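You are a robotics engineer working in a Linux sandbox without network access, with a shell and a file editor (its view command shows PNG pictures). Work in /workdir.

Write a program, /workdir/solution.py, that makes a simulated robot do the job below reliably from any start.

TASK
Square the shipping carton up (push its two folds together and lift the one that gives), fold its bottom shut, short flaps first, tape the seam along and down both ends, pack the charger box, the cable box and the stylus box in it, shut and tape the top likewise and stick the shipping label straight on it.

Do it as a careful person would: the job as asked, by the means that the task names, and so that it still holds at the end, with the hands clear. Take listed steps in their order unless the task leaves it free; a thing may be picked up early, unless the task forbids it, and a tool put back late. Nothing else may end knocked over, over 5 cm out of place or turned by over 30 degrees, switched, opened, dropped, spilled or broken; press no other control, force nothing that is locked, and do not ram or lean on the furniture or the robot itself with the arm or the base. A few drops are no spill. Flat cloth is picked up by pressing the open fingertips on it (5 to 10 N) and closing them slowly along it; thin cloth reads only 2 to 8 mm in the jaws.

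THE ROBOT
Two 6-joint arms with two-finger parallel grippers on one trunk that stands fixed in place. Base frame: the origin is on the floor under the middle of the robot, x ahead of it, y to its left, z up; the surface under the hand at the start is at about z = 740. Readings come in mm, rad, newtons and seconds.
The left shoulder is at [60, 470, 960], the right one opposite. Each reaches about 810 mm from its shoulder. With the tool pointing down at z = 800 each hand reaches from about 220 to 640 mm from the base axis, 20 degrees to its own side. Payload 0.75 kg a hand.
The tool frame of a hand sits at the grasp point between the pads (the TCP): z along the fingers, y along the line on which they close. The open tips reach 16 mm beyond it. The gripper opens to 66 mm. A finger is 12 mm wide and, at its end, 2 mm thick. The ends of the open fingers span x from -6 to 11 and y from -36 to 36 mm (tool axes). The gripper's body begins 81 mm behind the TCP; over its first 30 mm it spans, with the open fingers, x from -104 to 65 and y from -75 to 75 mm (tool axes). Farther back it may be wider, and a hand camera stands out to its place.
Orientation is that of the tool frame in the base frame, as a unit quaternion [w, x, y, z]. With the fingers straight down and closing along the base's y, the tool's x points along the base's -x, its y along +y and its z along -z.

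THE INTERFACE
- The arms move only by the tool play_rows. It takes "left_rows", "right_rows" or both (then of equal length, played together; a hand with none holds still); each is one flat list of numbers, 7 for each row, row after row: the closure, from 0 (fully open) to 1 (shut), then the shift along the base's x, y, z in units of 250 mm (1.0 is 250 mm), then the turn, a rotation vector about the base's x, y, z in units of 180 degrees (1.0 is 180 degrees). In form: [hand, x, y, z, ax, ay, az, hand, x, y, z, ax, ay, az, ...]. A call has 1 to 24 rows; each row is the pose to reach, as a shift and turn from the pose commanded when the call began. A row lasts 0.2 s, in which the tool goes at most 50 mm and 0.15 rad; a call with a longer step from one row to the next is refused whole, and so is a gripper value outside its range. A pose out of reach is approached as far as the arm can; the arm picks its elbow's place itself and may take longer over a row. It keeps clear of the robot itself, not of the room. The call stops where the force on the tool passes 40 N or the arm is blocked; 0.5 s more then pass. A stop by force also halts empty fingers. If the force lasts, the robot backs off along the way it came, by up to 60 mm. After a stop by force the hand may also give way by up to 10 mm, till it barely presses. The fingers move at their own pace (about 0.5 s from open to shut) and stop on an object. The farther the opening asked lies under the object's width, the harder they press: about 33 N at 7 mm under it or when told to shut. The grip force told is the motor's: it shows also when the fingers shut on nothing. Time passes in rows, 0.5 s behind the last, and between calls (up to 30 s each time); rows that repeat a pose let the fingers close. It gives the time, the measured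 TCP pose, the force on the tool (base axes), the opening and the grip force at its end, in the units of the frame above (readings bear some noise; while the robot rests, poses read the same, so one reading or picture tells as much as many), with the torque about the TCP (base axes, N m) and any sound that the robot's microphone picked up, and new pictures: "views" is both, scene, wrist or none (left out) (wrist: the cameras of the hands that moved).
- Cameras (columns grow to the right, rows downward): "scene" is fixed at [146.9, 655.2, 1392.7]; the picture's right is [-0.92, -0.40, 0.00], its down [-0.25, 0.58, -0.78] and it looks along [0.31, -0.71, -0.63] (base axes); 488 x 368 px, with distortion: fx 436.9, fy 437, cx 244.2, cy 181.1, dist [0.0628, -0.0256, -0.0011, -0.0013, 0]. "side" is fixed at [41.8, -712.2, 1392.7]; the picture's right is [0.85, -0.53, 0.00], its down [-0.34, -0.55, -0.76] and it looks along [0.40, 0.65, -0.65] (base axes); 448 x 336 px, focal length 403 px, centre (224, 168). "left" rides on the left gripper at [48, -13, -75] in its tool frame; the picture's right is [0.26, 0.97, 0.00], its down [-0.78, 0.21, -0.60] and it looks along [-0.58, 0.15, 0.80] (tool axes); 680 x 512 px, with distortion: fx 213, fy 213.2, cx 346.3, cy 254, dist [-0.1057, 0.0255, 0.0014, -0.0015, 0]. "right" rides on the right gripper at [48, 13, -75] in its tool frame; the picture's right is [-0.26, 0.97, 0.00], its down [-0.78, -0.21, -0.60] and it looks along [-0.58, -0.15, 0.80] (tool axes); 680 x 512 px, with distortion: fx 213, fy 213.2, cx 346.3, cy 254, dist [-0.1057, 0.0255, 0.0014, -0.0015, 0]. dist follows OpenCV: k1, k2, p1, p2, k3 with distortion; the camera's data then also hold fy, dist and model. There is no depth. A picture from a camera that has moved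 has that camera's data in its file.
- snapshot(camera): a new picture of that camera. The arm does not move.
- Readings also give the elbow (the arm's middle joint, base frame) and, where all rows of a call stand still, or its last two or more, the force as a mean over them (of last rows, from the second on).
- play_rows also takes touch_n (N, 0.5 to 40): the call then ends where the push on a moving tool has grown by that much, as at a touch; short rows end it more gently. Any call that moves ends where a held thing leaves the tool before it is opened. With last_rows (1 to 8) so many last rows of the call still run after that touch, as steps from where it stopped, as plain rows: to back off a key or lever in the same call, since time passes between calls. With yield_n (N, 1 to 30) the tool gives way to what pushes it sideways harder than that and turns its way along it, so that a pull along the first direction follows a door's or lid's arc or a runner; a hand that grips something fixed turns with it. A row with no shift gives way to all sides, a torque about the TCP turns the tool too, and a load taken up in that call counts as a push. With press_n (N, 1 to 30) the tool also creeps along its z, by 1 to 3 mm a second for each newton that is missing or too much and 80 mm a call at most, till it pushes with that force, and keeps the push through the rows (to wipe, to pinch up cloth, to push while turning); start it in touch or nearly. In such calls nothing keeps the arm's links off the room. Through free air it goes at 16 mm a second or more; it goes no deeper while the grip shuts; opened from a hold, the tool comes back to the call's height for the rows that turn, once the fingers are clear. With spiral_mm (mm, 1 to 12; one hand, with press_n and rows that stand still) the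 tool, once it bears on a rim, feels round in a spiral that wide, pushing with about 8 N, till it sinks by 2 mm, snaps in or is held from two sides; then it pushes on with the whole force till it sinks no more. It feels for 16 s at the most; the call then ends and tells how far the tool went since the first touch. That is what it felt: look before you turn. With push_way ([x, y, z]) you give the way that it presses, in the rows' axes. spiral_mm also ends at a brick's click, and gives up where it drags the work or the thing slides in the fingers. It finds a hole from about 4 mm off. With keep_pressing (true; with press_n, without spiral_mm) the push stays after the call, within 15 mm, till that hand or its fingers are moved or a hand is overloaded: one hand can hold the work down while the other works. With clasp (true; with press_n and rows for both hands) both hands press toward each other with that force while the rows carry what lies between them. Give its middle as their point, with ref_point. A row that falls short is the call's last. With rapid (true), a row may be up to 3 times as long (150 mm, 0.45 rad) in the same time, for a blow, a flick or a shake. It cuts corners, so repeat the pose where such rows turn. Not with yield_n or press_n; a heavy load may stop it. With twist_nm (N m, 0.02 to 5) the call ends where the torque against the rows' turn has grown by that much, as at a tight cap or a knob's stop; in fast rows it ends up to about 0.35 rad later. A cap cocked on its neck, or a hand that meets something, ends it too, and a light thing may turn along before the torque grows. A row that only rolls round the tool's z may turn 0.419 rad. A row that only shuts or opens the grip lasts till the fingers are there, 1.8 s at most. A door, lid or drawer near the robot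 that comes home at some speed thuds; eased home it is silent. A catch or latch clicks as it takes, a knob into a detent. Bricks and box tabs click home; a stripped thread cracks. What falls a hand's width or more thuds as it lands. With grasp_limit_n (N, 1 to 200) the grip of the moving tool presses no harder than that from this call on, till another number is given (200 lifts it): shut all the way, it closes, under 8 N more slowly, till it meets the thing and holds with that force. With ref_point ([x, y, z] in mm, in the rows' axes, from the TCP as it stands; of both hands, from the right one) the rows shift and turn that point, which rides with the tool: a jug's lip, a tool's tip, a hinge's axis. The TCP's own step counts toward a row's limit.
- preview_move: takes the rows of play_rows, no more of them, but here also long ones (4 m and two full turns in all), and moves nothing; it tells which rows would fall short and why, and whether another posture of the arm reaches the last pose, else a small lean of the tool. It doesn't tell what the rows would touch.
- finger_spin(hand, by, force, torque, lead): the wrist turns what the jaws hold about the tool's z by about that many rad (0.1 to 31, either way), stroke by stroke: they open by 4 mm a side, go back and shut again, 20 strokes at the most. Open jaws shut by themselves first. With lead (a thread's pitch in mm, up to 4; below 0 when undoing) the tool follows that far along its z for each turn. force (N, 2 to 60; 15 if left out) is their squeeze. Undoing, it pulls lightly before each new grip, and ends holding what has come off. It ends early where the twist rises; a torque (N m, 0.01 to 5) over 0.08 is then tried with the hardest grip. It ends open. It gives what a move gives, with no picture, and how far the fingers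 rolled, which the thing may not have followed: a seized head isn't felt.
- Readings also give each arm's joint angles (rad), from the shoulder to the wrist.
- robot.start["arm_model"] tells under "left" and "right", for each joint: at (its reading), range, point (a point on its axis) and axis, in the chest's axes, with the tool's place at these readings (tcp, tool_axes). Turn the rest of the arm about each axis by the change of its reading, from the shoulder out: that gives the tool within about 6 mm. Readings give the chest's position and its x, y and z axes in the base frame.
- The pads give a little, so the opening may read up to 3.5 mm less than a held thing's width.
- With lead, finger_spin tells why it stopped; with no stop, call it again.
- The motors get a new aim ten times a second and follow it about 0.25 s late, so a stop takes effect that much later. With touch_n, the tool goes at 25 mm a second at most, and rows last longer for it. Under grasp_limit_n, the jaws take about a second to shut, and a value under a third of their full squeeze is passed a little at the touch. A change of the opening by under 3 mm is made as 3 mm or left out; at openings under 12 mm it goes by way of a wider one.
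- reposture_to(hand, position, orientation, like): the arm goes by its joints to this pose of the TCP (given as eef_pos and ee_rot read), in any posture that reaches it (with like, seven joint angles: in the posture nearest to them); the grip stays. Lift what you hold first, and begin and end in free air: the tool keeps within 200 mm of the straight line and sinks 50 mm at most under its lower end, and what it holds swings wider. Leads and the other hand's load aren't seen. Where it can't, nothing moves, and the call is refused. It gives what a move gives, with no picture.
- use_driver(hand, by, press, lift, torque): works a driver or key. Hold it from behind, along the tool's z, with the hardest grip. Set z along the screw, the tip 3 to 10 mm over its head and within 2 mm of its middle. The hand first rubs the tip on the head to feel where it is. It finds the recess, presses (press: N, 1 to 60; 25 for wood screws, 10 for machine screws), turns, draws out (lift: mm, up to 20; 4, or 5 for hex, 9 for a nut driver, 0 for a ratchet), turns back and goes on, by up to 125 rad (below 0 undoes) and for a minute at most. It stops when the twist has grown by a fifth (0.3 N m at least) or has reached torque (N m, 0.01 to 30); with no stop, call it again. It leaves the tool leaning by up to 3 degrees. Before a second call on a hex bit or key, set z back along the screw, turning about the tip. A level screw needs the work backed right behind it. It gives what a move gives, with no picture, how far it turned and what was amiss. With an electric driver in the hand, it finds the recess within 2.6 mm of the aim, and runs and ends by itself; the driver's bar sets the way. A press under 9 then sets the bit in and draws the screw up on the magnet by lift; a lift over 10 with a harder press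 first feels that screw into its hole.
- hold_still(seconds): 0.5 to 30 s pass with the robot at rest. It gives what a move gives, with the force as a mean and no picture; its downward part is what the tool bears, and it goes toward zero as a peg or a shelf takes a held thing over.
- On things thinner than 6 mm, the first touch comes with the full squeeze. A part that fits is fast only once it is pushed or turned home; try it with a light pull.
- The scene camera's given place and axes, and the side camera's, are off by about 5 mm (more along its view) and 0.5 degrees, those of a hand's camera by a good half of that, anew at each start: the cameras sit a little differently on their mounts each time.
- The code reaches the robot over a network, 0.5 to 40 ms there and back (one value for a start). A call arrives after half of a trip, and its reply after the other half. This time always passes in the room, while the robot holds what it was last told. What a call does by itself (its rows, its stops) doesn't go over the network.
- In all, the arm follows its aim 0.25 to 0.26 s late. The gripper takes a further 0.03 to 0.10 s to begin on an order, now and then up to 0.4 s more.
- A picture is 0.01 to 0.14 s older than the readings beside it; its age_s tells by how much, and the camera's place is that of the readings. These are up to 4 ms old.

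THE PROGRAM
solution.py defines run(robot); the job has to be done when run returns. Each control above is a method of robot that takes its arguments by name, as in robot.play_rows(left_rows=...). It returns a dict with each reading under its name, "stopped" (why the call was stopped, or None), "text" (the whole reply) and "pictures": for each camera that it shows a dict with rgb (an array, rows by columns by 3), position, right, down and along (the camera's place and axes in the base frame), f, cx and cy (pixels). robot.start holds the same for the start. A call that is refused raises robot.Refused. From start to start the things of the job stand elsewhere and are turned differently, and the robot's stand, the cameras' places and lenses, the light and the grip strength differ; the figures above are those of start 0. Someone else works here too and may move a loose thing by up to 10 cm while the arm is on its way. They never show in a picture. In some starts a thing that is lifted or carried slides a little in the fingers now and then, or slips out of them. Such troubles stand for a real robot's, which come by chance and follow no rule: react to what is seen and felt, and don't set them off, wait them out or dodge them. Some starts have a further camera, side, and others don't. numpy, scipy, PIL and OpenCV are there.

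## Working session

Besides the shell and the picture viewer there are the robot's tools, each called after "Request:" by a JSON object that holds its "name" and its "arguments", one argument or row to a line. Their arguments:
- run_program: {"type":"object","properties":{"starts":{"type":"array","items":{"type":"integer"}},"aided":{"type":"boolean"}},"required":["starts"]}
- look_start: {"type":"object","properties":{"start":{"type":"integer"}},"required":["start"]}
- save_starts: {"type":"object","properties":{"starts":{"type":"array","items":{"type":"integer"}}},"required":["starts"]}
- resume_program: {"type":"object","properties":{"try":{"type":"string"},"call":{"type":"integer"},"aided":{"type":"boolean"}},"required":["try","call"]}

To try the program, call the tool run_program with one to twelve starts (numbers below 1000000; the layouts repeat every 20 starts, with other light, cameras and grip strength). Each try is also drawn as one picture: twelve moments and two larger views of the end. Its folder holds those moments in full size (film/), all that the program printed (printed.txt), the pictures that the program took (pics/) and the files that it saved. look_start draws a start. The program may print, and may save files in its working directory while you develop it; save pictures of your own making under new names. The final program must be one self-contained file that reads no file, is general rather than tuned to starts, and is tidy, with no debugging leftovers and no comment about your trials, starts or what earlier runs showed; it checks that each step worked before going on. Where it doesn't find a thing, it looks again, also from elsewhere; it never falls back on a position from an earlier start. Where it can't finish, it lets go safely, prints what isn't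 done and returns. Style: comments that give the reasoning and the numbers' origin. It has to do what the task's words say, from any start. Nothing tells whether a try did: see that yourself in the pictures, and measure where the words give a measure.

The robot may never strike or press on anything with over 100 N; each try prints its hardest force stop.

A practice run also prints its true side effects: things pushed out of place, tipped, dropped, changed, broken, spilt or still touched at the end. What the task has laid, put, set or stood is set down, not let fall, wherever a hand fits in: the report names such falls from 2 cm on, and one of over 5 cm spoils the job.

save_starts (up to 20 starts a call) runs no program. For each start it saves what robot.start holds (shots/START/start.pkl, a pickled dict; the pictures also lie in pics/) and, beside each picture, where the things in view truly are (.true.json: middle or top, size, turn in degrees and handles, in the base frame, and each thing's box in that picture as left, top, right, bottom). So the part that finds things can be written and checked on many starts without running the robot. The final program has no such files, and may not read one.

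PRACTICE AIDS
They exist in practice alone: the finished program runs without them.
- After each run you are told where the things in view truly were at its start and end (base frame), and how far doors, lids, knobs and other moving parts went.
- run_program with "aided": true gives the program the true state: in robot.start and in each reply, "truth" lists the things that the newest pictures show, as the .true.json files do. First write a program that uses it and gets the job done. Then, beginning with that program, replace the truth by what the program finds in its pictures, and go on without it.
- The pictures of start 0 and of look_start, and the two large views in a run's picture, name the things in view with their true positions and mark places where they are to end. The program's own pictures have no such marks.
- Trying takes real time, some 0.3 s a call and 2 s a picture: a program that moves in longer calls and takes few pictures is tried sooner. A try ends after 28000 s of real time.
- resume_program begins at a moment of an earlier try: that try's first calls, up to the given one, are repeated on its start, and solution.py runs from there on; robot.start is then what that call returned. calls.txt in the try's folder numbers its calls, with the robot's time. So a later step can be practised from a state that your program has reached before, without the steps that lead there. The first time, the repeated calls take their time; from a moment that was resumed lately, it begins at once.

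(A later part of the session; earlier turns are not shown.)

```bash
cd /workdir && cat src/90_run.py src/45_carton.py
```

```text
# -------------------------------------------------------------- the whole job

BOXES = {"stylus box": (160, 32, 22), "cable box": (96, 45, 24), "charger box": (80, 52, 36)}   # in packing order


class Box:
    def __init__(self, name):
        self.name, self.size, self.frame, self.packed = name, BOXES[name], None, False

    def balls(self):
        length, width, _ = self.size
        return np.c_[at(self.frame, np.outer(np.linspace(width - length, length - width, 5) / 2, EX)), np.full(5, width / 2)]


class Job:
    """What is known of the things on the table; it keeps the arms' obstacles in step."""

    def __init__(self, rig):
        self.rig = rig
        self.boxes = {name: Box(name) for name in BOXES}
        self.carton = None          # till the flat carton is opened
        self.doubts = []            # how else the carton may stand, till it is seen again
        self.gun_place = None       # where the tape gun was first taken from

    def put(self, box, frame):
        box.frame = frame
        self.rig.things[box.name] = [block(frame, box.size)]

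    def put_inside(self, box):
        box.packed = True
        self.rig.things.pop(box.name, None)

    def put_gun(self, frame):
        self.gun = frame
        self.rig.things["gun"] = [block(frame, (110, 110, 58), (38, 10, 0)), block(frame, (130, 55, 58), (90, -32, 0)),
                                  block(frame, (200, 24, 34), (-53, -17.5, 0))]

    def put_label(self, frame):
        self.label = frame
        self.rig.things["label"] = [block(frame, LABEL + (2,))]
        self.rig.things["feeder"] = [block(frame, (118, 120, 75), (26, 0, -37.5))]

    def put_leaflet(self, frame):
        self.rig.things["leaflet"] = [block(frame @ shift(0, s * 48, 133) @ turn(EX, s * 20), (420, 4, 282)) for s in (-1, 1)]

    def lay_flat(self, frame):
        self.flat = frame
        self.rig.things["carton"] = [block(frame, (254, 370, 24))]

    def set_carton(self, carton, worked=()):
        self.carton = carton
        blocks = carton.blocks()
        self.rig.things["carton"] = blocks[:4] + blocks[8:]
        self.rig.things["flaps"] = [blocks[4 + k] for k in range(4) if k not in worked]
        self.rig.things["worked flaps"] = [blocks[4 + k] for k in worked]

    def expect(self, carton):
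        self.doubts.append(self.carton)
        self.set_carton(carton)


def lying_room(job, flat):
    """The least gap that the flat carton has here. Its near flaps may overhang the table, but not its walls."""
    corners = at(flat, [(x, y, 10) for x in (-117, 0, 117) for y in (-175, -60, 60, 175)])
    return min(clearance(np.c_[corners, np.full(12, 10)], job.rig.blocks(("carton", "table", *BOXES))),
               corners[:, 0].min() - job.front + 55)


def squaring_room(job, flat):
    """The least gap that the hands and the carton have while it is squared here and stood up at the site."""
    rig, skip = job.rig, ("carton", "table", "arm", *BOXES)
    swing = at(flat, [(x, y, z) for x in (-117, 117) for y in (-35, 100, 185, 280) for z in (60, 110, 150)])
    room = min(lying_room(job, flat), clearance(np.c_[swing, np.full(len(swing), 10)], rig.blocks(skip)))
    for hand, runs, opening in (("left", pin_runs, 0), ("right", scoop_runs, 66),
                                ("right", lambda f: lift_runs(lying(f).frame, job.site, -8), 24)):
        room = min(room, rig.best(hand, runs(flat), skip, opening)[2]) if room > 0 else room
    return room


def plan(job):
    """Choose the site, where the carton stands for all later work, and the place where it is squared: the nearest
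    one that has room even if the carton misses it by 6 mm and 2 degrees."""
    job.site = flat_pose(max(385, job.front + 110), -212, 10)
    if (room := squaring_room(job, job.flat)) > 2:
        return room, job.flat
    places = [flat_pose(x, y, yaw) for x in range(300, 500, 10) for y in range(-350, -150, 20) for yaw in (-10, 0, 10, yaw_of(job.flat))]
    best = (-8, None)
    for place in sorted(places, key=lambda f: np.dot(gap(f, job.flat), (1, 150))):
        room = np.inf
        for miss in ((-6, 0, 2), (6, 0, -2), (6, 0, 2), (-6, 0, -2)):
            room = min(room, squaring_room(job, place @ flat_pose(*miss, 0))) if room > best[0] else room
        best = max(best, (room, place), key=lambda b: b[0])
        if best[0] > 2:
            break
    if best[1] is None:
        raise Failed("no room to square the carton")
    return best


def make_room(job):
    room, place = plan(job)
    print('site', job.site[:2, 3], 'flat', job.flat[:2, 3], yaw_of(job.flat), 'place', place[:2, 3], yaw_of(place), room)
    clear_away(job, zones(place, job.site) + zones(job.flat, job.site)[:1])
    for _ in range(10):
        sight_flat(job); print('   flat', job.flat[:2, 3], round(yaw_of(job.flat), 1))
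        if squaring_room(job, job.flat) > min(room, 2) - 1:
            return clear_away(job, zones(job.flat, job.site))
        if not (gap(job.flat, place)[1] > 0.04 and swivel(job, place)):
            drag(job, place)
    raise Failed("the flat carton did not come to its place")


def square(job):
    """The carton's walls spring back, so they have to rest at 70 degrees at least."""
    for _ in range(4):
        angle = 90 + job.carton.skew if job.carton else 0
        if angle > 70:
            return
        if job.carton:
            flat = job.carton.frame @ inv(lying(np.eye(4), angle).frame)
            job.flat = flat_pose(*flat[:2, 3], yaw_of(flat))
        if angle < 12:
            job.carton = None
            job.lay_flat(job.flat)
            make_room(job)
        open_up(job, angle if job.carton else 2)
        sight_carton(job)
    raise Failed("the carton does not stay open")


def back_off(job):
    """After a mishap the gun goes back to its place, and the hands let go and draw back the way they point."""
    rig = job.rig
    for hand, arm in reversed(rig.arms.items()):
        with contextlib.suppress(Failed, rig.robot.Refused):
            if "gun" not in rig.things and job.gun_place is not None and hand == "right" and arm.width > 12:
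                rig.line({hand: moved(arm.goal, vec(0, -40, max(TABLE + 420 - arm.goal[2, 3], 0)))})
                return_gun(job)
        with contextlib.suppress(Failed, rig.robot.Refused):
            arm.load = NO_LOAD
            rig.grip({hand: min(arm.width + 14, 66)}, grasp_limit_n=FIRM)
            if arm.goal[2, 3] < TABLE + 280:
                rig.line({hand: arm.goal @ shift(0, 0, -55)})
                rig.line({hand: moved(arm.goal, 50 * EZ)})
    for doubt in job.doubts:
        rig.things["carton"] += doubt.blocks()
    for hand in HANDS:
        with contextlib.suppress(Failed, rig.robot.Refused):
            park(rig, hand)


def finish(job):
    for hand in HANDS:
        park(job.rig, hand)


STEPS = [("finding the things", survey), ("squaring the carton", square), ("standing it up", stand_up),
         ("folding the bottom shut", fold_shut), ("taping the bottom", tape), ("turning it over", turn_over),
         ("opening the top", splay), ("packing", pack), ("folding the top shut", fold_shut), ("taping the top", tape),
         ("labelling", stick_label), ("clearing the hands", finish)]


def work_at(job, name, step):
    """Each step goes on from what the cameras show, so after a mishap it is simply begun again."""
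    for attempt in range(4):
        try:
            if attempt and job.carton:
                sight_carton(job)
            step(job)
            return True
        except (Failed, job.rig.robot.Refused) as trouble:
            print("Trouble with %s: %s." % (name, trouble))
            back_off(job)
    return False


def run(robot):
    job = Job(Rig(robot))
    for k, step in enumerate(STEPS):
        if not work_at(job, *step):
            print("Not done: " + ", ".join(name for name, _ in STEPS[k:-1]) + ".")
            return
    print("The carton is packed, taped and labelled.")


# ----------------------------------------------------------------- the carton
# Its frame: origin in its middle, y along the seams toward its left end, z toward the flaps that
# are worked on. The sizes are measured on the flat carton; the walls are hinged at their inner faces.

LONG, WIDE, BOARD, FLAP = 220.0, 150.0, 3.5, 76.0
FAR, LEFT, NEAR, RIGHT = range(4)
RIM = (50.5, 47.0, 50.5, 47.0)          # the flaps' creases, from the middle
STANDING = RIM[FAR] + FLAP               # the middle's height while it stands on its open flaps
SPAN = (LONG, WIDE, LONG, WIDE)
UPPER_FLAPS, LOWER_FLAPS = 0, 1


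class Carton:
    def __init__(self, frame, skew=0.0):
        self.frame = frame
        self.skew = skew                 # degrees by which the end walls stand off square
        self.flaps = np.zeros((2, 4))    # degrees by which each flap is folded in
        self.taped = False               # tape holds the upper flaps shut

    @property
    def stands(self):
        return self.frame[2, 2] > 0.7

    @property
    def turned(self):
        """It has been turned over: its shut bottom is the lower end."""
        return self.flaps[LOWER_FLAPS].min() > 80

    def moved_to(self, frame, skew=None):
        other = Carton(frame, self.skew if skew is None else skew)
        other.flaps, other.taped = self.flaps.copy(), self.taped
        return other

    def wall(self, side):
        """A wall's frame: origin in the middle of the board, x outward, z as the carton's."""
        s = np.radians(self.skew)
        place = (shift(0, LONG / 2, 0) @ turn(EZ, 90 + self.skew) if side % 2
                 else shift(WIDE / 2 * np.cos(s), WIDE / 2 * np.sin(s), 0))
        return self.frame @ turn(EZ, 180 * (side // 2)) @ place @ shift(BOARD / 2, 0, 0)

    def flap(self, side, end=UPPER_FLAPS, angle=None):
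        """A flap's frame: origin in the middle of its crease, x out of its outer face, z toward its edge."""
        angle = self.flaps[end, side] if angle is None else angle
        return self.wall(side) @ turn(EX, 180 * end) @ shift(0, 0, RIM[side]) @ turn(EY, -angle)

    def panels(self):
        """Middle and size of each wall and flap."""
        return [(self.wall(k), (BOARD, SPAN[k], 2 * RIM[k])) for k in range(4)] + [
            (self.flap(k, end) @ shift(0, 0, FLAP / 2), (BOARD, SPAN[k] - 6, FLAP)) for end in (0, 1) for k in range(4)]

    def blocks(self):
        return [block(*panel) for panel in self.panels()]

    def changed(self, x=0, y=0, yaw=0, skew=0, *flaps):
        """A copy that is shifted on the table, turned about its middle, sheared, and has its upper flaps folded on."""
        other = self.moved_to(nudged(self.frame, vec(x, y, 0, 0, 0, np.radians(yaw))), self.skew + skew)
        if not self.stands:
            other.frame[2, 3] = TABLE + BOARD + WIDE / 2 * np.cos(np.radians(other.skew))
        other.flaps[UPPER_FLAPS, :len(flaps)] += np.multiply(flaps, not self.taped)
        return other

    def flap_edges(self, side, end=UPPER_FLAPS, angle=None):
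        """A flap's three free edges; the long one in two halves."""
        half = SPAN[side] / 2 - 3
        corners = at(self.flap(side, end, angle), [(1, -half, 0), (1, -half, FLAP), (1, 0, FLAP), (1, half, FLAP), (1, half, 0)])
        return list(zip(corners, corners[1:]))

    def edges(self):
        """The walls' corners and creases, and the flaps' edges."""
        edges = []
        for side in range(4):
            half, rim = SPAN[side] / 2 + BOARD / 2, RIM[side]
            corners = at(self.wall(side), [(0, -half, rim), (0, half, rim), (0, half, -rim), (0, -half, -rim)])
            edges += list(zip(corners, corners[1:])) + self.flap_edges(side) + self.flap_edges(side, LOWER_FLAPS)
        return edges
```

```bash
cd /workdir && cat src/20_motion.py; cat exp/go.py; ls runs/089_start5 runs/089_start5/film | head -60
```

```text
# ----------------------------------------------------------------------- arms
# The readings come from the motors. What truly holds differs from them by a fixed offset in each
# joint and a shift of the arm's foot, and the hand's camera sits a little off its place. All poses
# in the task's steps are true ones; Arm converts.

ROW_UNITS = vec(250, 250, 250, np.pi, np.pi, np.pi)
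STICTION = vec(3, 10, 7.5, 4, 4, 3) / 1000       # rad that each joint trails its command, measured
SAG = vec(0, 67, 15, 85, 85, 0) / 1e6            # rad for each mm of lever, measured
NO_LOAD = np.zeros((0, 4))


class Arm:
    def __init__(self, hand):
        self.hand = hand
        self.error = np.zeros(15)     # joint offsets (6), shift of the foot (3), camera mount (6)
        self.friction = STICTION
        self.opening = 66.0
        self.load = NO_LOAD           # balls round what the hand holds, in the tool frame

    def read(self, reply):
        w, x, y, z = reply[self.hand + "_ee_rot"]
        self.reading = pose(reply[self.hand + "_eef_pos"], Rotation.from_quat([x, y, z, w]).as_matrix())
        self.joints = np.array(reply[self.hand + "_joint angles"])[[0, 1, 3, 4, 5, 6]]
        self.force = np.array(reply[self.hand + "_force"])
        self.width = reply[self.hand + "_opening"]

    def forget(self):
        """At the start and after a stop the rows count from the command that holds the arm where it is."""
        self.q, self.way = self.joints, np.zeros(6)
        self.sent = self.command(self.q)

    def true(self, q, error=None):
        error = self.error if error is None else error
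        return moved(forward(self.hand, q + error[:6]), error[6:9])

    @property
    def tool(self):
        """Where the tool truly is."""
        return self.true(self.joints) @ inv(forward(self.hand, self.joints)) @ self.reading

    @property
    def goal(self):
        """Where the tool was last told to be."""
        return self.true(self.q)

    def solve(self, tool, flip):
        return inverse(self.hand, moved(tool, -self.error[6:9]), flip) - self.error[:6]

    def trace(self, poses, q):
        """Joint angles along the poses, going on from q; angles run on past their limits."""
        path = []
        for tool in poses:
            both = [self.solve(tool, flip) for flip in (False, True)]
            both = [q + wrap(b - q, 2 * np.pi) for b in both]
            q = min(both, key=lambda b: np.abs(b - q).sum())
            path.append(q)

    def command(self, q, blocked=False, trim=0):
        """The pose to ask for so that the joints, which trail and sag, come to q; blocked ones do not turn."""
        if not blocked:
            self.way = np.clip(self.way + (q - self.q) / 0.002, -1, 1)
        self.q = q
        # Sag and the shoulder's friction grow with the lever (mm) of the weight beyond each joint.
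        tool, axes, points = chain(self.hand, q)
        middles = np.tile((points[3] + tool[:3, 3]) / 2, (6, 1))
        middles[1] = 0.35 * points[2] + 0.4 * points[3] + 0.25 * tool[:3, 3]
        lever = (np.cross(middles - points, -EZ) * axes).sum(1)
        self.friction = STICTION + vec(0, 23e-6, 0, 0, 0, 0) * np.abs(lever)
        return forward(self.hand, q + self.way * self.friction - SAG * lever + trim)

    def balls(self, q, opening=None):
        """Balls (x, y, z, radius) that cover the arm, its hand and its load."""
        half = (self.opening if opening is None else opening) / 2
        tool, _, points = chain(self.hand, q + self.error[:6])
        fingers = [(x, s * (half + y), z, r) for s in (-1, 1) for x, y, z, r in FINGER]
        local = np.vstack([fingers, BODY, (48, 13 * SIDE[self.hand], -80, 21), self.load])
        links = [points[3] + s * (points[2] - points[3]) for s in np.linspace(0, 1, 7)] + [(points[1] + points[2]) / 2]
        centres = np.vstack([at(tool, local[:, :3]), links]) + self.error[6:9]
        return np.c_[centres, np.r_[local[:, 3], 40, 40, 42, 42, 42, 45, 55, 55]]


# The gripper as balls in the tool frame, from the task sheet and from the hands' views of each other.
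FINGER = [(2, 1, 12, 4), (3, 3, 0, 7), (5, 7, -18, 12), (8, 12, -42, 20), (6, 14, -68, 22)]
BODY = [(-5, y, -100, 26) for y in (-56, -28, 0, 28, 56)] + [
    (-55, 0, -108, 28), (-82, 0, -108, 27), (0, 0, -135, 40), (0, 0, -170, 40)]


def block(frame, size, centre=(0, 0, 0)):
    """An obstacle: the inverse of its pose and half its size."""
    return inv(frame @ pose(centre)), np.asarray(size, float) / 2


def clearance(balls, blocks, others=None):
    """The least gap between the balls and the blocks or the other balls."""
    frames, halves = np.array([b[0] for b in blocks]), np.array([b[1] for b in blocks])
    out = np.abs(balls[:, :3] @ frames[:, :3, :3].transpose(0, 2, 1) + frames[:, None, :3, 3]) - halves[:, None]
    gaps = np.linalg.norm(np.maximum(out, 0), axis=2) + np.minimum(out.max(2), 0) - balls[:, 3]
    if others is None:
        return gaps.min()
    apart = np.linalg.norm(balls[:, None, :3] - others[:, :3], axis=2) - balls[:, 3:] - others[:, 3]
    return min(gaps.min(), apart.min())


def slack(path):
    """How far the joints stay from their limits, in rad."""
    return min((path - LIMITS[:, 0]).min(), (LIMITS[:, 1] - path).min())


def densify(waypoints, mm, rad):
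    """Straight lines through the waypoints ({hand: poses}) in steps that all hands take together."""
    lists = list(waypoints.values())
    out = [[] for _ in lists]
    for i in range(1, len(lists[0])):
        steps = int(max(max(np.divide(gap(w[i - 1], w[i]), (mm, rad))) for w in lists)) + 1
        for rows, w in zip(out, lists):
            rows += [blend(w[i - 1], w[i], (k + 1) / steps) for k in range(steps)]
    return dict(zip(waypoints, out))


def between(a, b, rad):
    steps = int(np.abs((b - a) * (2, 2, 1.5, 1, 1, 0.7)).max() / rad) + 1
    return [a + (b - a) * (k + 1) / steps for k in range(steps)]


def find_way(start, goal, free):
    """Joint waypoints from start to goal by two random trees that grow together (RRT-Connect)."""
    def open_line(a, b):
        return all(free(q) for q in between(a, b, 0.05))

    if open_line(start, goal):
        return [start, goal]
    random = np.random.default_rng(0)
    trees = [[[start]], [[goal]]]
    for round_ in range(1500):
        spread = vec(0.4, 0.5, 0.5, 0.6, 0.6, 0.6) * (0.5 + round_ / 150)
        target = start + (goal - start) * random.uniform(-0.1, 1.1) + random.normal(size=6) * spread
        target = np.clip(target, LIMITS[:, 0] + 0.1, LIMITS[:, 1] - 0.1)
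        ends = []
        for tree in trees[::1 if round_ % 2 else -1]:
            branch = min(tree, key=lambda b: np.abs(b[-1] - target).sum())
            reached = list(itertools.takewhile(free, between(branch[-1], target, 0.05)))
            if not reached:
                break
            tree.append(branch + [reached[-1]])
            ends.append(reached[-1])
            target = reached[-1]
        if len(ends) == 2 and np.allclose(*ends):
            way = trees[0][-1] + trees[1][-1][-2::-1]
            way = [start] + [q for a, b in zip(way, way[1:]) for q in between(a, b, 0.3)]
            short = [0]
            while short[-1] < len(way) - 1:
                short.append(next((k for k in range(len(way) - 1, short[-1] + 1, -1)
                                   if open_line(way[short[-1]], way[k])), short[-1] + 1))
            return [way[k] for k in short]
    raise Failed("no free way for the arm")


class Rig:
    """Both arms, and the things that they have to keep clear of."""

    def __init__(self, robot):
        self.robot = robot
        self.arms = {hand: Arm(hand) for hand in HANDS}
        self.fixed = {name: View(picture).camera for name, picture in robot.start["pictures"].items() if name not in HANDS}
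        self.take(robot.start)
        for arm in self.arms.values():
            arm.forget()
        # The robot's platform has its top at z = 833 and its front at x = 175.
        self.things = {"table": [block(shift(400, 0, TABLE - 100), (3000, 3000, 200))],
                       "robot": [block(shift(0, 0, 815), (350, 1240, 40))]
                       + [block(pose(shoulder(h)), (190, 190, 200), (0, 0, -60)) for h in HANDS]}

    def take(self, reply):
        self.reply = reply
        for arm in self.arms.values():
            arm.read(reply)

    def other(self, hand):
        return self.arms[HANDS[hand == "left"]]

    def blocks(self, ignore=()):
        return [b for name, group in self.things.items() if name not in ignore for b in group]

    def room(self, hand, q, ignore=(), opening=None):
        """The gap between this arm at q and all else."""
        arm, other = self.arms[hand], self.other(hand)
        room = clearance(arm.balls(q, opening)[:-2], self.blocks(ignore), None if "arm" in ignore else other.balls(other.q))
        if room < 30:
            # The robot keeps clear of its own body by its readings, errors and all.
            as_read = arm.balls(q - arm.error[:6], opening)[:-2] - np.r_[arm.error[6:9], 0]
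            room = min(room, clearance(as_read, self.things["robot"]))
        return room

    def play(self, paths, rest=0, blocked=False, **options):
        """Run joint paths of equal length. False if the robot stopped on the way."""
        return self.send({hand: [self.arms[hand].command(q, blocked) for q in paths[hand]] for hand in paths}, rest, **options)

    def send(self, commands, rest=0, **options):
        arms = [self.arms[hand] for hand in commands]
        rows = densify({arm.hand: [arm.sent] + commands[arm.hand] for arm in arms}, 48, 0.145)
        rows = {hand: poses + poses[-1:] * rest for hand, poses in rows.items()}
        for first in range(0, len(rows[arms[0].hand]), 24):
            part = {a.hand + "_rows": [float(x) for t in rows[a.hand][first:first + 24]
                                       for x in (1 - a.opening / 66, *offset(a.sent, t) / ROW_UNITS)] for a in arms}
            self.take(self.robot.play_rows(**part, **options))
            if self.reply["stopped"]:
                for arm in self.arms.values():
                    arm.forget()
                return False
            if "out of reach" in self.reply["text"]:
                # The call has ended at a pose that is not told; a move to where it is makes it known.
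                for arm in arms:
                    arm.forget()
                    with contextlib.suppress(self.robot.Refused):
                        self.reposture(arm.hand, arm.joints)
                return False
            for arm in arms:
                arm.sent = rows[arm.hand][first:first + 24][-1]
        return True

    def line(self, waypoints, speed=100, rest=0, **options):
        """Straight lines through true poses ({hand: pose or poses}), at about this speed in mm/s."""
        waypoints = {hand: [self.arms[hand].goal] + list(np.reshape(w, (-1, 4, 4))) for hand, w in waypoints.items()}
        paths = {hand: self.arms[hand].trace(poses, self.arms[hand].q)
                 for hand, poses in densify(waypoints, speed / 5, min(speed / 1200, 0.12)).items()}
        if min(slack(path) for path in paths.values()) < -0.01:
            raise Failed("a move lies out of the arm's reach")
        return self.play(paths, rest, **options)

    def settle(self, *hands, within=1.5, tries=3):
        """Take out what the joints still lack; only for hands that touch nothing."""
        for _ in range(tries):
            commands = {}
            for arm in (a for a in map(self.arms.get, hands) if gap(a.tool, a.goal)[0] > within):
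                # Friction swallows small reversals, so a joint that went too far backs off and comes the same way again.
                q, lack = arm.q, arm.q - arm.trace([arm.tool], arm.q)[0]
                again = (np.abs(lack) > 0.001) & (lack * arm.way < np.abs(lack))
                back = arm.command(q - np.where(arm.way < 0, -0.005, 0.005) * again, trim=lack)
                commands[arm.hand] = [back] * 3 + [arm.command(q, trim=lack)]
            if not commands or not self.send(commands):
                return
            # Rows are relative, so counting from the plain command keeps the correction for later moves.
            for arm in map(self.arms.get, commands):
                arm.sent = arm.command(arm.q)

    def insist(self, *hands):
        """Ask once more for what soft joints under load have not given."""
        arms = [self.arms[hand] for hand in hands]
        self.move({a.hand: moved(a.goal, np.clip(a.goal[:3, 3] - a.tool[:3, 3], -18, 18)) for a in arms}, 60)

    def grip(self, openings, rest=0, **options):
        for hand, opening in openings.items():
            self.arms[hand].opening = opening
        return self.play({hand: [self.arms[hand].q] for hand in openings}, rest, **options)

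    def rate(self, hand, poses, ignore=(), opening=None, enough=15):
        """The better wrist posture for a run of poses: (merit, first joint angles, least gap)."""
        arm = self.arms[hand]
        poses = [poses[0]] + densify({hand: poses}, 25, 0.15)[hand]
        best = (-np.inf, None, -np.inf)
        for flip in (False, True):
            path = arm.trace(poses, arm.solve(poses[0], flip))
            spare = slack(path)
            if spare < 0.03 or np.abs(path[:, 4]).min() < 0.12:
                continue
            gap_ = min(self.room(hand, q, ignore, opening) for q in path)
            # A straight wrist swings round fast, so it costs merit, as do joints near their ends.
            swing = np.abs(np.diff(path[:, 3])).max(initial=0)
            merit = (min(gap_, enough) + 30 * min(spare, 0.25) - 60 * max(swing - 0.25, 0)
                     - 0.5 * np.abs(path[0] - arm.q).sum() - 2 * max(np.abs(path[:, 3]).max() - 1.6, 0))
            best = max(best, (merit, path[0], gap_), key=lambda b: b[0])
        return best

    def best(self, hand, runs, ignore=(), opening=None, enough=15):
        """Of several runs of poses the best one's number, its first joint angles and its least gap."""
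        rated = [self.rate(hand, run, ignore, opening, enough) for run in runs]
        k = max(range(len(runs)), key=lambda k: rated[k][0])
        return k, rated[k][1], rated[k][2]

    def approach(self, hand, runs, ignore=(), least=0, opening=None):
        """Go to where the best of the runs begins; gives its number."""
        k, q, gap_ = self.best(hand, runs, ignore, opening)
        print("   approach", hand, k, "of", len(runs), "gap %.0f" % gap_, q)
        if gap_ < least:
            raise Failed("the %s hand has no room" % hand)
        self.travel(hand, q)
        self.settle(hand)
        return k

    def move(self, waypoints, speed=100, rest=0, **options):
        """A line that nothing should stop."""
        if not self.line(waypoints, speed, rest, **options):
            raise Failed("a move was stopped (%s)" % (self.reply["stopped"] or "out of reach"))

    def travel(self, hand, goal, ignore=(), margin=30):
        """Go to joint angles, or to a pose, round all that is known to stand in the way."""
        arm = self.arms[hand]
        if np.ndim(goal) == 2:
            goal = self.rate(hand, [goal], ignore)[1]
            if goal is None:
                raise Failed("a place lies out of the arm's reach")
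        if np.abs(goal - arm.q).max() < 0.01:
            return
        ends = [(arm.true(q), self.room(hand, q, ignore)) for q in (arm.q, goal)]

        def free(q):
            # The margin narrows toward an end that is itself close to something.
            tool = arm.true(q)
            need = min(margin, *(gap_ - 2 + 0.15 * gap(tool, end)[0] for end, gap_ in ends))
            return self.room(hand, q, ignore) >= need

        way = find_way(arm.q, goal, free)
        path = [q for a, b in zip(way, way[1:]) for q in between(a, b, 0.11)]
        # Poses do not tell the wrist which way to bend on from straight; there it goes by its joints.
        straight = ndimage.binary_dilation([abs(q[4]) < 0.15 for q in path])
        for by_joints, run in itertools.groupby(zip(straight, path), key=lambda s: s[0]):
            run = [q for _, q in run]
            if not (all(self.reposture(hand, q) for q in run[::-6][::-1]) if by_joints else self.play({hand: run})):
                raise Failed("the %s arm did not get through" % hand)

    def reposture(self, hand, q):
        arm, tool = self.arms[hand], forward(hand, q)
        x, y, z, w = Rotation.from_matrix(tool[:3, :3]).as_quat()
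        self.take(self.robot.reposture_to(hand=hand, position=tool[:3, 3].tolist(), orientation=[w, x, y, z],
                                          like=np.insert(q, 2, 0).tolist()))
        for stopped in self.arms.values() if self.reply["stopped"] else [arm]:
            stopped.forget()
        arm.sent = arm.reading
        return not self.reply["stopped"]
def state_of(job):
    import copy; g=job.rig
    return copy.deepcopy(dict(job={a:b for a,b in vars(job).items() if a not in('rig','boxes','carton','doubts')},boxes={n:vars(b) for n,b in job.boxes.items()},carton=vars(job.carton) if job.carton else None,things=g.things,fixed=g.fixed,doubts=[vars(c) for c in job.doubts]))
def checkpoint(job,k): save(step=k,**state_of(job))
def restore(g,S):
    job=Job(g)
    if S:
        vars(job).update(S['job'])
        for n,b in S['boxes'].items(): vars(job.boxes[n]).update(b)
        if S['carton']: job.carton=Carton(None); vars(job.carton).update(S['carton'])
    return job
_back_off=back_off
def back_off(job):
    import traceback; e=sys.exc_info(); print('#%d TROUBLE'%job.rig.robot.n,repr(e[1]),' '.join('%s:%d'%(f.name,f.lineno) for f in traceback.extract_tb(e[2]))); st(); snap(); _back_off(job)
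def main(g,S):
    job=restore(g,S)
    if S: snap()
    for k in range(S.get('step',0),LAST):
        t=time.process_time(); print('==',k,STEPS[k][0]); ok=work_at(job,*STEPS[k]); print('   cpu %.0f t %.0f'%(time.process_time()-t,g.reply['t']),end=' ')
        if not ok: print('GAVE UP at',STEPS[k][0]); print('GAVE UP at',STEPS[k][0],file=sys.__stdout__); break
        checkpoint(job,k+1)
    snap()
runs/089_start5:
calls.txt
data.pkl
film
film.png
log.pkl
out.txt
pics
printed.txt
solution.py
state_221.pkl
state_241.pkl
state_366.pkl
state_532.pkl
state_68.pkl

runs/089_start5/film:
00_0s.png
01_190s.png
02_536s.png
03_871s.png
04_1018s.png
05_1111s.png
06_1217s.png
07_1316s.png
08_1412s.png
09_1491s.png
10_1560s.png
11_1574s.png
```

View /workdir/runs/089_start5/film.png

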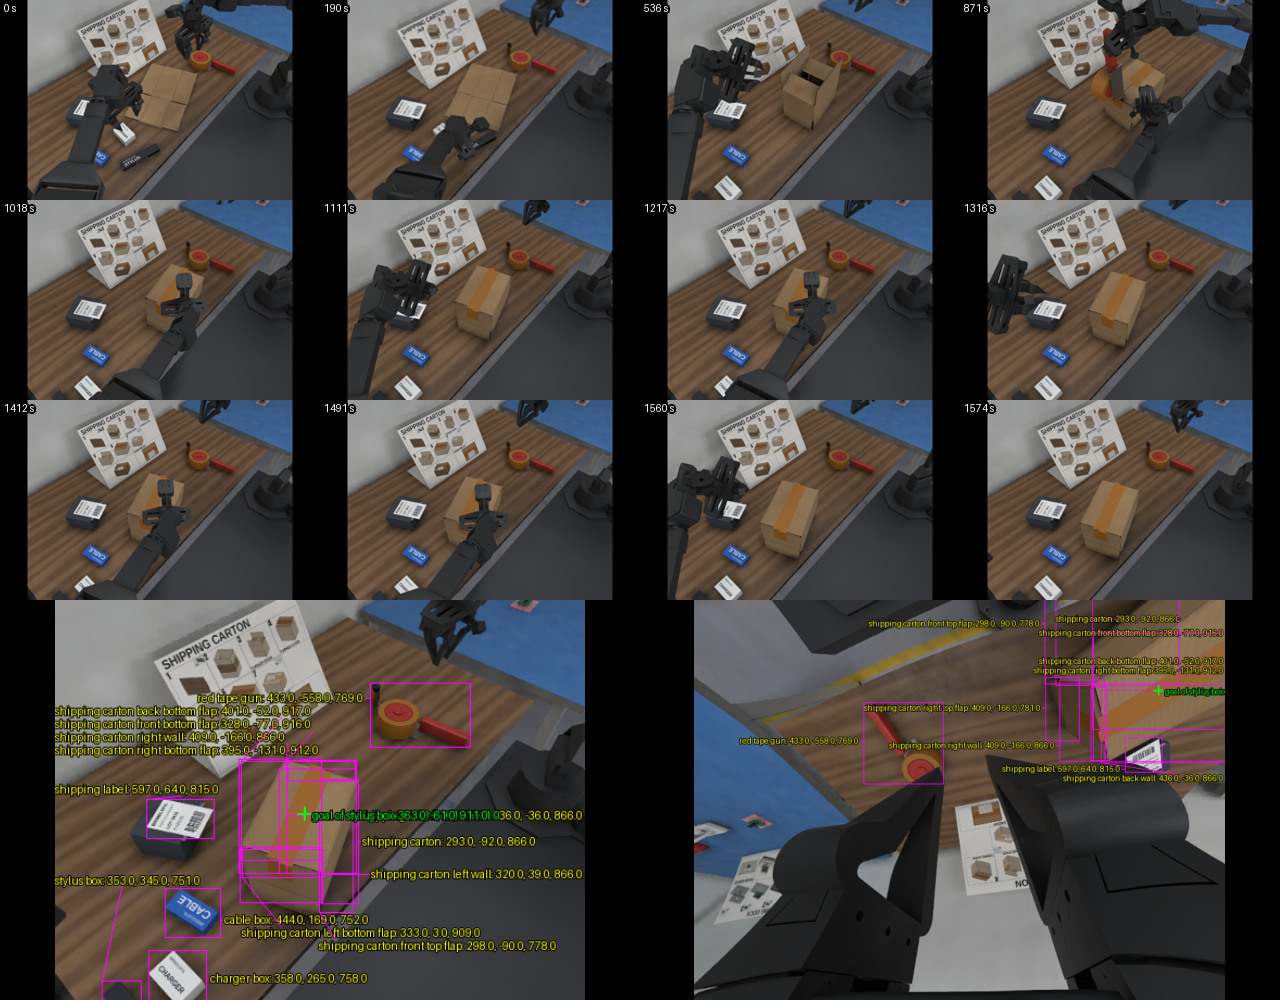

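```bash
cd /workdir && cat src/58_sight.py src/55_see_carton.py; cat exp/h.py | head -80
```

```text
# ------------------------------------------------------------------- looking

def survey_views(rig, attempt=0):
    """Views of the whole table; each further attempt takes them from other places."""
    views = []
    for hand, spots in (("right", ((330, -270, 80), (620, -250, 55), (420, -590, 80))),
                        ("left", ((300, 40, 88), (520, 40, 65), (380, 300, 85)))):
        park(rig, HANDS[hand == "left"])
        for x, y, dip in spots:
            target = vec(x + (0, 40, -40)[attempt], y + (0, 90, -90)[attempt], TABLE)
            gaze(rig, hand, target, (0, 20 * SIDE[hand]), (dip,), 340 if dip > 60 else 420, (0, 180))
            views.append(look(rig, hand))
    park(rig, "left")
    return views + [look(rig, name) for name in rig.fixed]


def seek(job, name, spot, views=None):
    """Look over the table, again and again, till spot finds its thing in the views."""
    if not (views and spot(views)) and not any(spot(survey_views(job.rig, attempt)) for attempt in range(3)):
        raise Failed("the %s is not found" % name)


def table_top(job):
    return job.front, job.front + 600, -900, job.left_edge - 15


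def survey(job):
    rig = job.rig
    # Till the things are found, the arms keep above the low ones and away from the leaflet at the back.
    rig.things["unknown"] = [block(shift(400, 0, TABLE), (1000, 2000, 180)), block(shift(780, -200, TABLE), (500, 1200, 540))]
    flat, views = calibrate(rig)
    job.lay_flat(flat)
    views += survey_views(rig)
    shade(job, views)
    find_table(job, views)
    seek(job, "leaflet", lambda v: spot_leaflet(job, v), views)
    seek(job, "label", lambda v: spot_label(job, v, table_top(job)), views)
    seek(job, "tape gun", lambda v: spot_gun(job, v, table_top(job)), views)
    for box in job.boxes.values():
        seek(job, box.name, lambda v: spot_box(job, v, table_top(job), box, [box.size]), views)
    del rig.things["unknown"]


def sight_box(job, hand, box):
    """Is the box still under this hand? If so, its place is known more exactly."""
    return spot_box(job, [look(job.rig, hand)], around(box.frame, 110), box, [box.size])


def find_box(job, box):
    """A box that has fallen may lie on any face, and also in the carton."""
    if job.carton and job.carton.turned and shows_inside(job, box):
        return job.put_inside(box)
    length, width, height = BOXES[box.name]
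    sizes = [(length, width, height), (length, height, width)] + [(width, height, length)] * (length < 100)
    seek(job, box.name, lambda views: spot_box(job, views, table_top(job), box, sizes))


def sight_flat(job):
    rig = job.rig
    park(rig, "left")
    for reach, dip in ((130, 80), (250, 70), (250, 88)):
        gaze(rig, "right", job.flat[:3, 3], (0, 20), (dip,), 330, (0, 180))
        views = look_round(rig)
        shade(job, views, "carton")
        region = around(job.flat, reach)
        flat = find_flat(views[1], region[:2], region[2:], yaw_of(job.flat) + vec(-45, 46))
        flat, share = fit_lying(views, CARD, flat, lambda eye: flat_outline()[:10], (10, 6, 3))
        print('   flat share %.2f' % share)
        if share > 0.5:
            return job.lay_flat(flat)
    raise Failed("the flat carton is not found")


def carton_views(job, hands, distance=350):
    """Views from all cameras; these hands first turn theirs to the carton."""
    middle = at(job.carton.frame, (0, 0, 25))
    for hand in hands:
        gaze(job.rig, hand, middle, np.array((65, 80)) * SIDE[hand], (45,), distance)
    views = look_round(job.rig)
    shade(job, views, "carton", "flaps", "worked flaps")
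    return views


def sight_carton(job, hands=HANDS):
    """A true fit explains 60 to 85 % of the visible edges, one that is a centimetre off about half."""
    for distance, least in ((350, 0.58), (400, 0.45)):
        views = carton_views(job, hands, distance)
        carton, share = measure_carton(views, job.carton, False)
        if share < 0.68:
            carton, share = surest([(carton, share)] + [measure_carton(views, guess, True) for guess in [job.carton] + job.doubts])
        print('   carton share %.2f' % share)
        if share > least:
            job.doubts = []
            job.set_carton(carton)
            return views
    raise Failed("the carton is not found")


def shows_inside(job, box):
    """Does the box's colour show in the carton, on a third of its narrow side at least?"""
    gaze(job.rig, "right", job.carton.frame[:3, 3], (0, 30), (80, 88), 230, (0, 180, 90, -90))
    view = look(job.rig, "right")
    x, y = np.meshgrid(np.arange(-70, 71, CELL), np.arange(-105, 106, CELL))
    points = at(job.carton.frame, np.dstack([x, y, np.full(x.shape, 30 - RIM[LEFT])]))
    pixels = view.project(points)
    area = CELL ** 2 * (view.sees(pixels) & (view.like(BOX_COLOURS[box.name], pixels) > 0.5)).sum()
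    print('   inside', box.name, area)
    return area > BOXES[box.name][0] * BOXES[box.name][2] / 3


def sight_gun(job):
    if not spot_gun(job, [look(job.rig, "right")], around(job.gun, 200)):
        seek(job, "tape gun", lambda views: spot_gun(job, views, table_top(job)))


def sight_hold(job):
    view, tool = look(job.rig, "right"), job.rig.arms["right"].tool
    view.free[:] = 1
    gun, share = fit_hold(view, tool @ job.hold)
    print('   hold share %.2f' % share)
    if share < 0.4:
        raise Failed("the tape gun is not in the hand")
    set_hold(job, inv(tool) @ gun)


def sight_label(job, move=True):
    if move:
        gaze(job.rig, "left", job.label[:3, 3], (-20, -50), (65,), 170, (0, 180, 90, -90))
    if not spot_label(job, [look(job.rig, "left")], around(job.label, 170)):
        seek(job, "label", lambda views: spot_label(job, views, table_top(job)))


def sight_held_label(job):
    gaze(job.rig, "right", at(job.carton.frame, (LABEL_PLACE, -20, TOP + 70)), (90,), (60, 70), 170, (0, 180))
    look_round(job.rig)


# ------------------------------------------------------ seeing the carton
# Card differs little from the wood, so the carton is found by its edges alone.

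def exposed(view, points, blocks):
    """Which points on the carton's edges its own panels do not hide."""
    sight = points - view.camera[:3, 3]
    return first_hit(view.camera[:3, 3], sight, blocks) > np.linalg.norm(sight, axis=1) - 6


def search_place(views, carton, reach, turns, step):
    """The carton shifted and turned to where its edges find most support."""
    spots = np.dstack(np.meshgrid(*[np.arange(-reach, reach + 1, step)] * 2, 0)[:3]).reshape(-1, 1, 3)
    best = (-np.inf, None)
    for yaw in turns:
        turned = carton.changed(yaw=yaw)
        points, tangents = edge_points(turned.edges(), 4)
        scores = 0
        for view in views:
            shown = exposed(view, points, turned.blocks())
            scores = scores + view.support(spots + points[shown], tangents[shown]).sum(1)
        best = max(best, (scores.max(), turned.changed(*spots[scores.argmax(), 0, :2])), key=lambda b: b[0])
    return best[1]


def search_flaps(views, carton):
    """Set each upper flap to the angle with most support; one that no camera sees stays as it is thought to be."""
    for side in (FAR, NEAR, LEFT, RIGHT):
        if side % 2 and carton.flaps[UPPER_FLAPS, [FAR, NEAR]].min() > 35:
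            break
        angles = np.arange(-80, 111 if side % 2 else 91, 2.5)
        points, tangents = edge_points([edge for a in angles for edge in carton.flap_edges(side, angle=a)], 6)
        # The other flaps' angles are in doubt too, so only the long ones count as hiding the short ones.
        blocks = carton.blocks()[:4] + (carton.blocks()[4:8:2] if side % 2 else [])
        scores = sum(view.support(points, tangents) * exposed(view, points, blocks) for view in views)
        scores = scores.reshape(len(angles), -1).sum(1) - np.minimum(np.abs(angles - carton.flaps[UPPER_FLAPS, side]) / 10, 3)
        carton.flaps[UPPER_FLAPS, side] = angles[scores.argmax()]


def fit_carton(views, carton, reaches):
    @functools.cache
    def model(d):
        changed = carton.changed(*d)
        return edge_points(changed.edges(), 7), changed.blocks()

    def outline(d, view):
        (points, tangents), blocks = model(tuple(d))
        return points, tangents, exposed(view, points, blocks)

    d, share = fit_edges(views, [view.tones for view in views], outline, np.zeros(8), (8, 8, 5, 6, 8, 8, 8, 8), reaches, False)
    return carton.changed(*d), share


def measure_carton(views, guess, wide):
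    """The carton as the views show it, from a guess at it; and the share of its edges that were found."""
    reach, turns = (120, range(-44, 45, 4)) if wide else (36, range(-12, 13, 3))
    carton = search_place(views, guess, reach, turns, 6)
    for reaches in ((6, 4), (4, 3)):
        if not carton.taped:
            search_flaps(views, carton)
        carton, share = fit_carton(views, carton, reaches)
    return carton, share


def tape_gaps(job, views):
    """Where no view shows tape: mm along the seam from its middle, going on down the end walls."""
    along = np.arange(-155, 156, 10)
    points = at(job.carton.frame, np.c_[0 * along, np.clip(along, -END - 2, END + 2), TOP + 1 - np.maximum(np.abs(along) - END, 0)])
    taped = [view.sees(pixels, points) & exposed(view, points, job.carton.blocks()) & (view.like("orange", pixels) > 0.5)
             for view in views for pixels in [view.project(points)]]
    return along[~np.any(taped, 0)]

import pickle,sys,json,time
np.set_printoptions(precision=1,suppress=True,linewidth=200)
class Rec:
    def __init__(s,robot): s.robot=robot; s.start=robot.start; s.log=[]; s.n=0; s.truth={}; s.upd(robot.start); s.Refused=robot.Refused
    def upd(s,r):
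        for t in r.get('truth') or []:
            o=s.truth.get(t['name'])
            if o and RIG and t['name'] in('shipping carton','red tape gun','shipping label','label feeder','leaflet',*BOXES) and np.linalg.norm(np.subtract(t['centre'],o['centre']))>15 and abs(t['centre'][2]-o['centre'][2])<3 and 'right_eef_pos' in r and min(r['left_opening'],r['right_opening'])>-1 and min(np.linalg.norm(np.subtract(r[h+'_eef_pos'],t['centre'])) for h in HANDS)>(0 if t['name']!='shipping carton' else 0) and t['foot_top_z'][0]<745+75*('label' in t['name']): print('  #%d SLID'%s.n,t['name'],o['centre'],o['yaw'],'->',t['centre'],t['yaw'],'since',o['n'])
            s.truth[t['name']]=dict(t,n=s.n)
    def __getattr__(s,k):
        def f(**a):
            r=getattr(s.robot,k)(**a); s.n+=1; s.upd(r); d=dict(r); d.pop('pictures',None); d['n']=s.n; d['call']=k
            if RIG: d['err']={h:RIG[0].arms[h].error.copy() for h in HANDS}
            s.log.append(d)
            if r.get('stopped'): print('  #%d STOP'%s.n,r['stopped'])
            for l in r['text'].split('\n'):
                if ('reach' in l or not l.startswith(('t:','heard','left','right','chest','truth','stopped','stops so far'))) and l.strip() and k!='snapshot': print('  #%d'%s.n,l[:200])
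            return r
        return f
RIG=[]
def DOWN(*p): return aim(p,-EZ,EY)
def st(tag=''):
    g=RIG[0]; T=g.robot.truth; o='#%d %s'%(g.robot.n,tag)
    for h in HANDS:
        a=g.arms[h]; e=offset(a.goal,a.tool); o+=f" {h[0]}{a.tool[:3,3].round().astype(int)} e{e[:3].round().astype(int)} F{a.force.round().astype(int)} w{a.width:.0f}"
    c=T.get('shipping carton'); P='shipping carton '
    w=lambda n: '%d'%T[P+n]['now']+('' if T[P+n]['n']==g.robot.n else '?') if P+n in T else '-'
    if c: o+=f" C {np.array(c['centre']).astype(int)} y{c['yaw']:.0f} t{c['tilt']}{'' if c['n']==g.robot.n else '?'} wall {w('left wall')},{w('right wall')}"+''.join(' '+e[0]+':'+','.join(w(s+' '+e+' flap') for s in('left','right','front','back')) for e in('bottom','top'))
    print(o)
def snap(*cams):
    for c in cams or ('scene',): RIG[0].robot.snapshot(camera=c)
def save(**k):
    g=RIG[0]; pickle.dump(dict(k,arms={h:dict(vars(g.arms[h])) for h in HANDS},things=g.things,fixed=g.fixed,n=g.robot.n+BASE[0],truth=g.robot.truth),open('state_%d.pkl'%(g.robot.n+BASE[0]),'wb')); print('saved at',g.robot.n+BASE[0])
BASE=[0]
def run(robot):
    R=Rec(robot); R.start=dict(R.start,pictures=R.start.get('pictures') or {}); g=Rig(R); RIG.append(g); so=sys.stdout; sys.stdout=open('out.txt','w'); S={}
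    if STATE:
        S=pickle.loads(STATE); g.things=S['things']; g.fixed=S.get('fixed',g.fixed); BASE[0]=S['n']
        for k,t in S['truth'].items(): R.truth.setdefault(k,dict(t,n=-1))
        for h in HANDS:
            vars(g.arms[h]).update(S['arms'][h])
            if 'trim' in S['arms'][h]: del g.arms[h].trim; g.arms[h].sent=g.arms[h].command(g.arms[h].q)
    try: main(g,S)
    except Exception:
        import traceback; traceback.print_exc(file=sys.stdout); print('EXC',file=so)
    finally: sys.stdout.close(); sys.stdout=so; pickle.dump(R.log,open('log.pkl','wb'))
def tpose(name):
    t=RIG[0].robot.truth[name]; return flat_pose(t['centre'][0],t['centre'][1],t['yaw'],t['centre'][2])
def direction(heading,dip): return (turn(EZ,heading)@turn(EY,dip))[:3,0]
def sr(tag=''):
    g=RIG[0]; a=g.arms['right']; e=offset(a.goal,a.tool); print(f"#{g.robot.n} {tag} r{a.tool[:3,3].round().astype(int)} e{e[:3].round().astype(int)} {np.degrees(e[3:]).round()} F{a.force.round().astype(int)} w{a.width:.1f}")
def flat_now():
    return tpose('shipping carton')@turn(EZ,90)@shift(0,-75,-2)
NAMES={NEAR:'front',FAR:'back',LEFT:'left',RIGHT:'right'}
def true_carton(guess,flipped=False,back=1):
    "fit the carton to the truth of the newest reply"
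    R=RIG[0].robot; T={k[16:]:t for k,t in R.truth.items() if k.startswith('shipping carton') and t['n']>R.n-back}
    names={NEAR:'back',FAR:'front',LEFT:'left',RIGHT:'right'} if flipped else NAMES; ends=('top','bottom') if flipped else('bottom','top')
    c=Carton(guess.frame,guess.skew); c.flaps=guess.flaps.copy(); pts=[]
    for k,n in names.items():
        w='' if n=='front' else n+' wall'
        if w in T:
            pts.append((k,None,T[w]['centre']))
            if w: c.skew=(90-T[w]['now'] if n=='back' else T[w]['now']-90)*(-1 if flipped else 1)
        for e in(0,1):
            f='%s %s flap'%(n,ends[e])
            if f in T: c.flaps[e,k]=T[f]['now']; pts.append((k,e,T[f]['centre']))
    def res(d):
        c.frame=nudged(guess.frame,d)
        return np.concatenate([(c.wall(k) if e is None else c.flap(k,e)@shift(0,0,38))[:3,3]-p for k,e,p in pts]+[d[3:]*3])
    fit=optimize.least_squares(res,np.zeros(6)); r=res(fit.x); c.misfit=np.abs(r).max()
    return c
def cs(c,tag='',flipped=False,back=1):
    g=RIG[0]; c=true_carton(c,flipped,back); o='#%d %s'%(g.robot.n,tag)
    for h in HANDS:
        a=g.arms[h]; e=offset(a.goal,a.tool); o+=f" {h[0]} e{e[:3].round().astype(int)} F{a.force.round().astype(int)}"
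    print(o,'C',c.frame[:3,3].round().astype(int),np.degrees(rotvec(c.frame)).round().astype(int),'skew %.0f'%c.skew,c.flaps.round().astype(int).tolist(),'mf%.0f'%c.misfit); return c
def true_gun():
    t=RIG[0].robot.truth['red tape gun']; c=np.array(t['centre'],float); h=np.array(t['handles'][0],float); d=unit(c-h)
```

```bash
cd /workdir; for d in runs/088_start*; do echo $d; grep -E -A1 "lag" $d/out.txt | grep -v "^--" | cut -c1-170; done; grep -E -A1 "lag" runs/089_start5/out.txt | head -3| cut -c1-170
```

```text
runs/088_start1
runs/088_start3
runs/088_start4
runs/088_start5
runs/088_start6
runs/088_start8
   lag 25
#311 half l e[-16  -5   2] F[-8 -1  4] r e[ 9 -3  6] F[23  5  3] C [ 373 -219  873] [ 0 -5  3] skew 2 [[12, 96, 4, 91], [1, 0, 2, 0]] mf1
--
```

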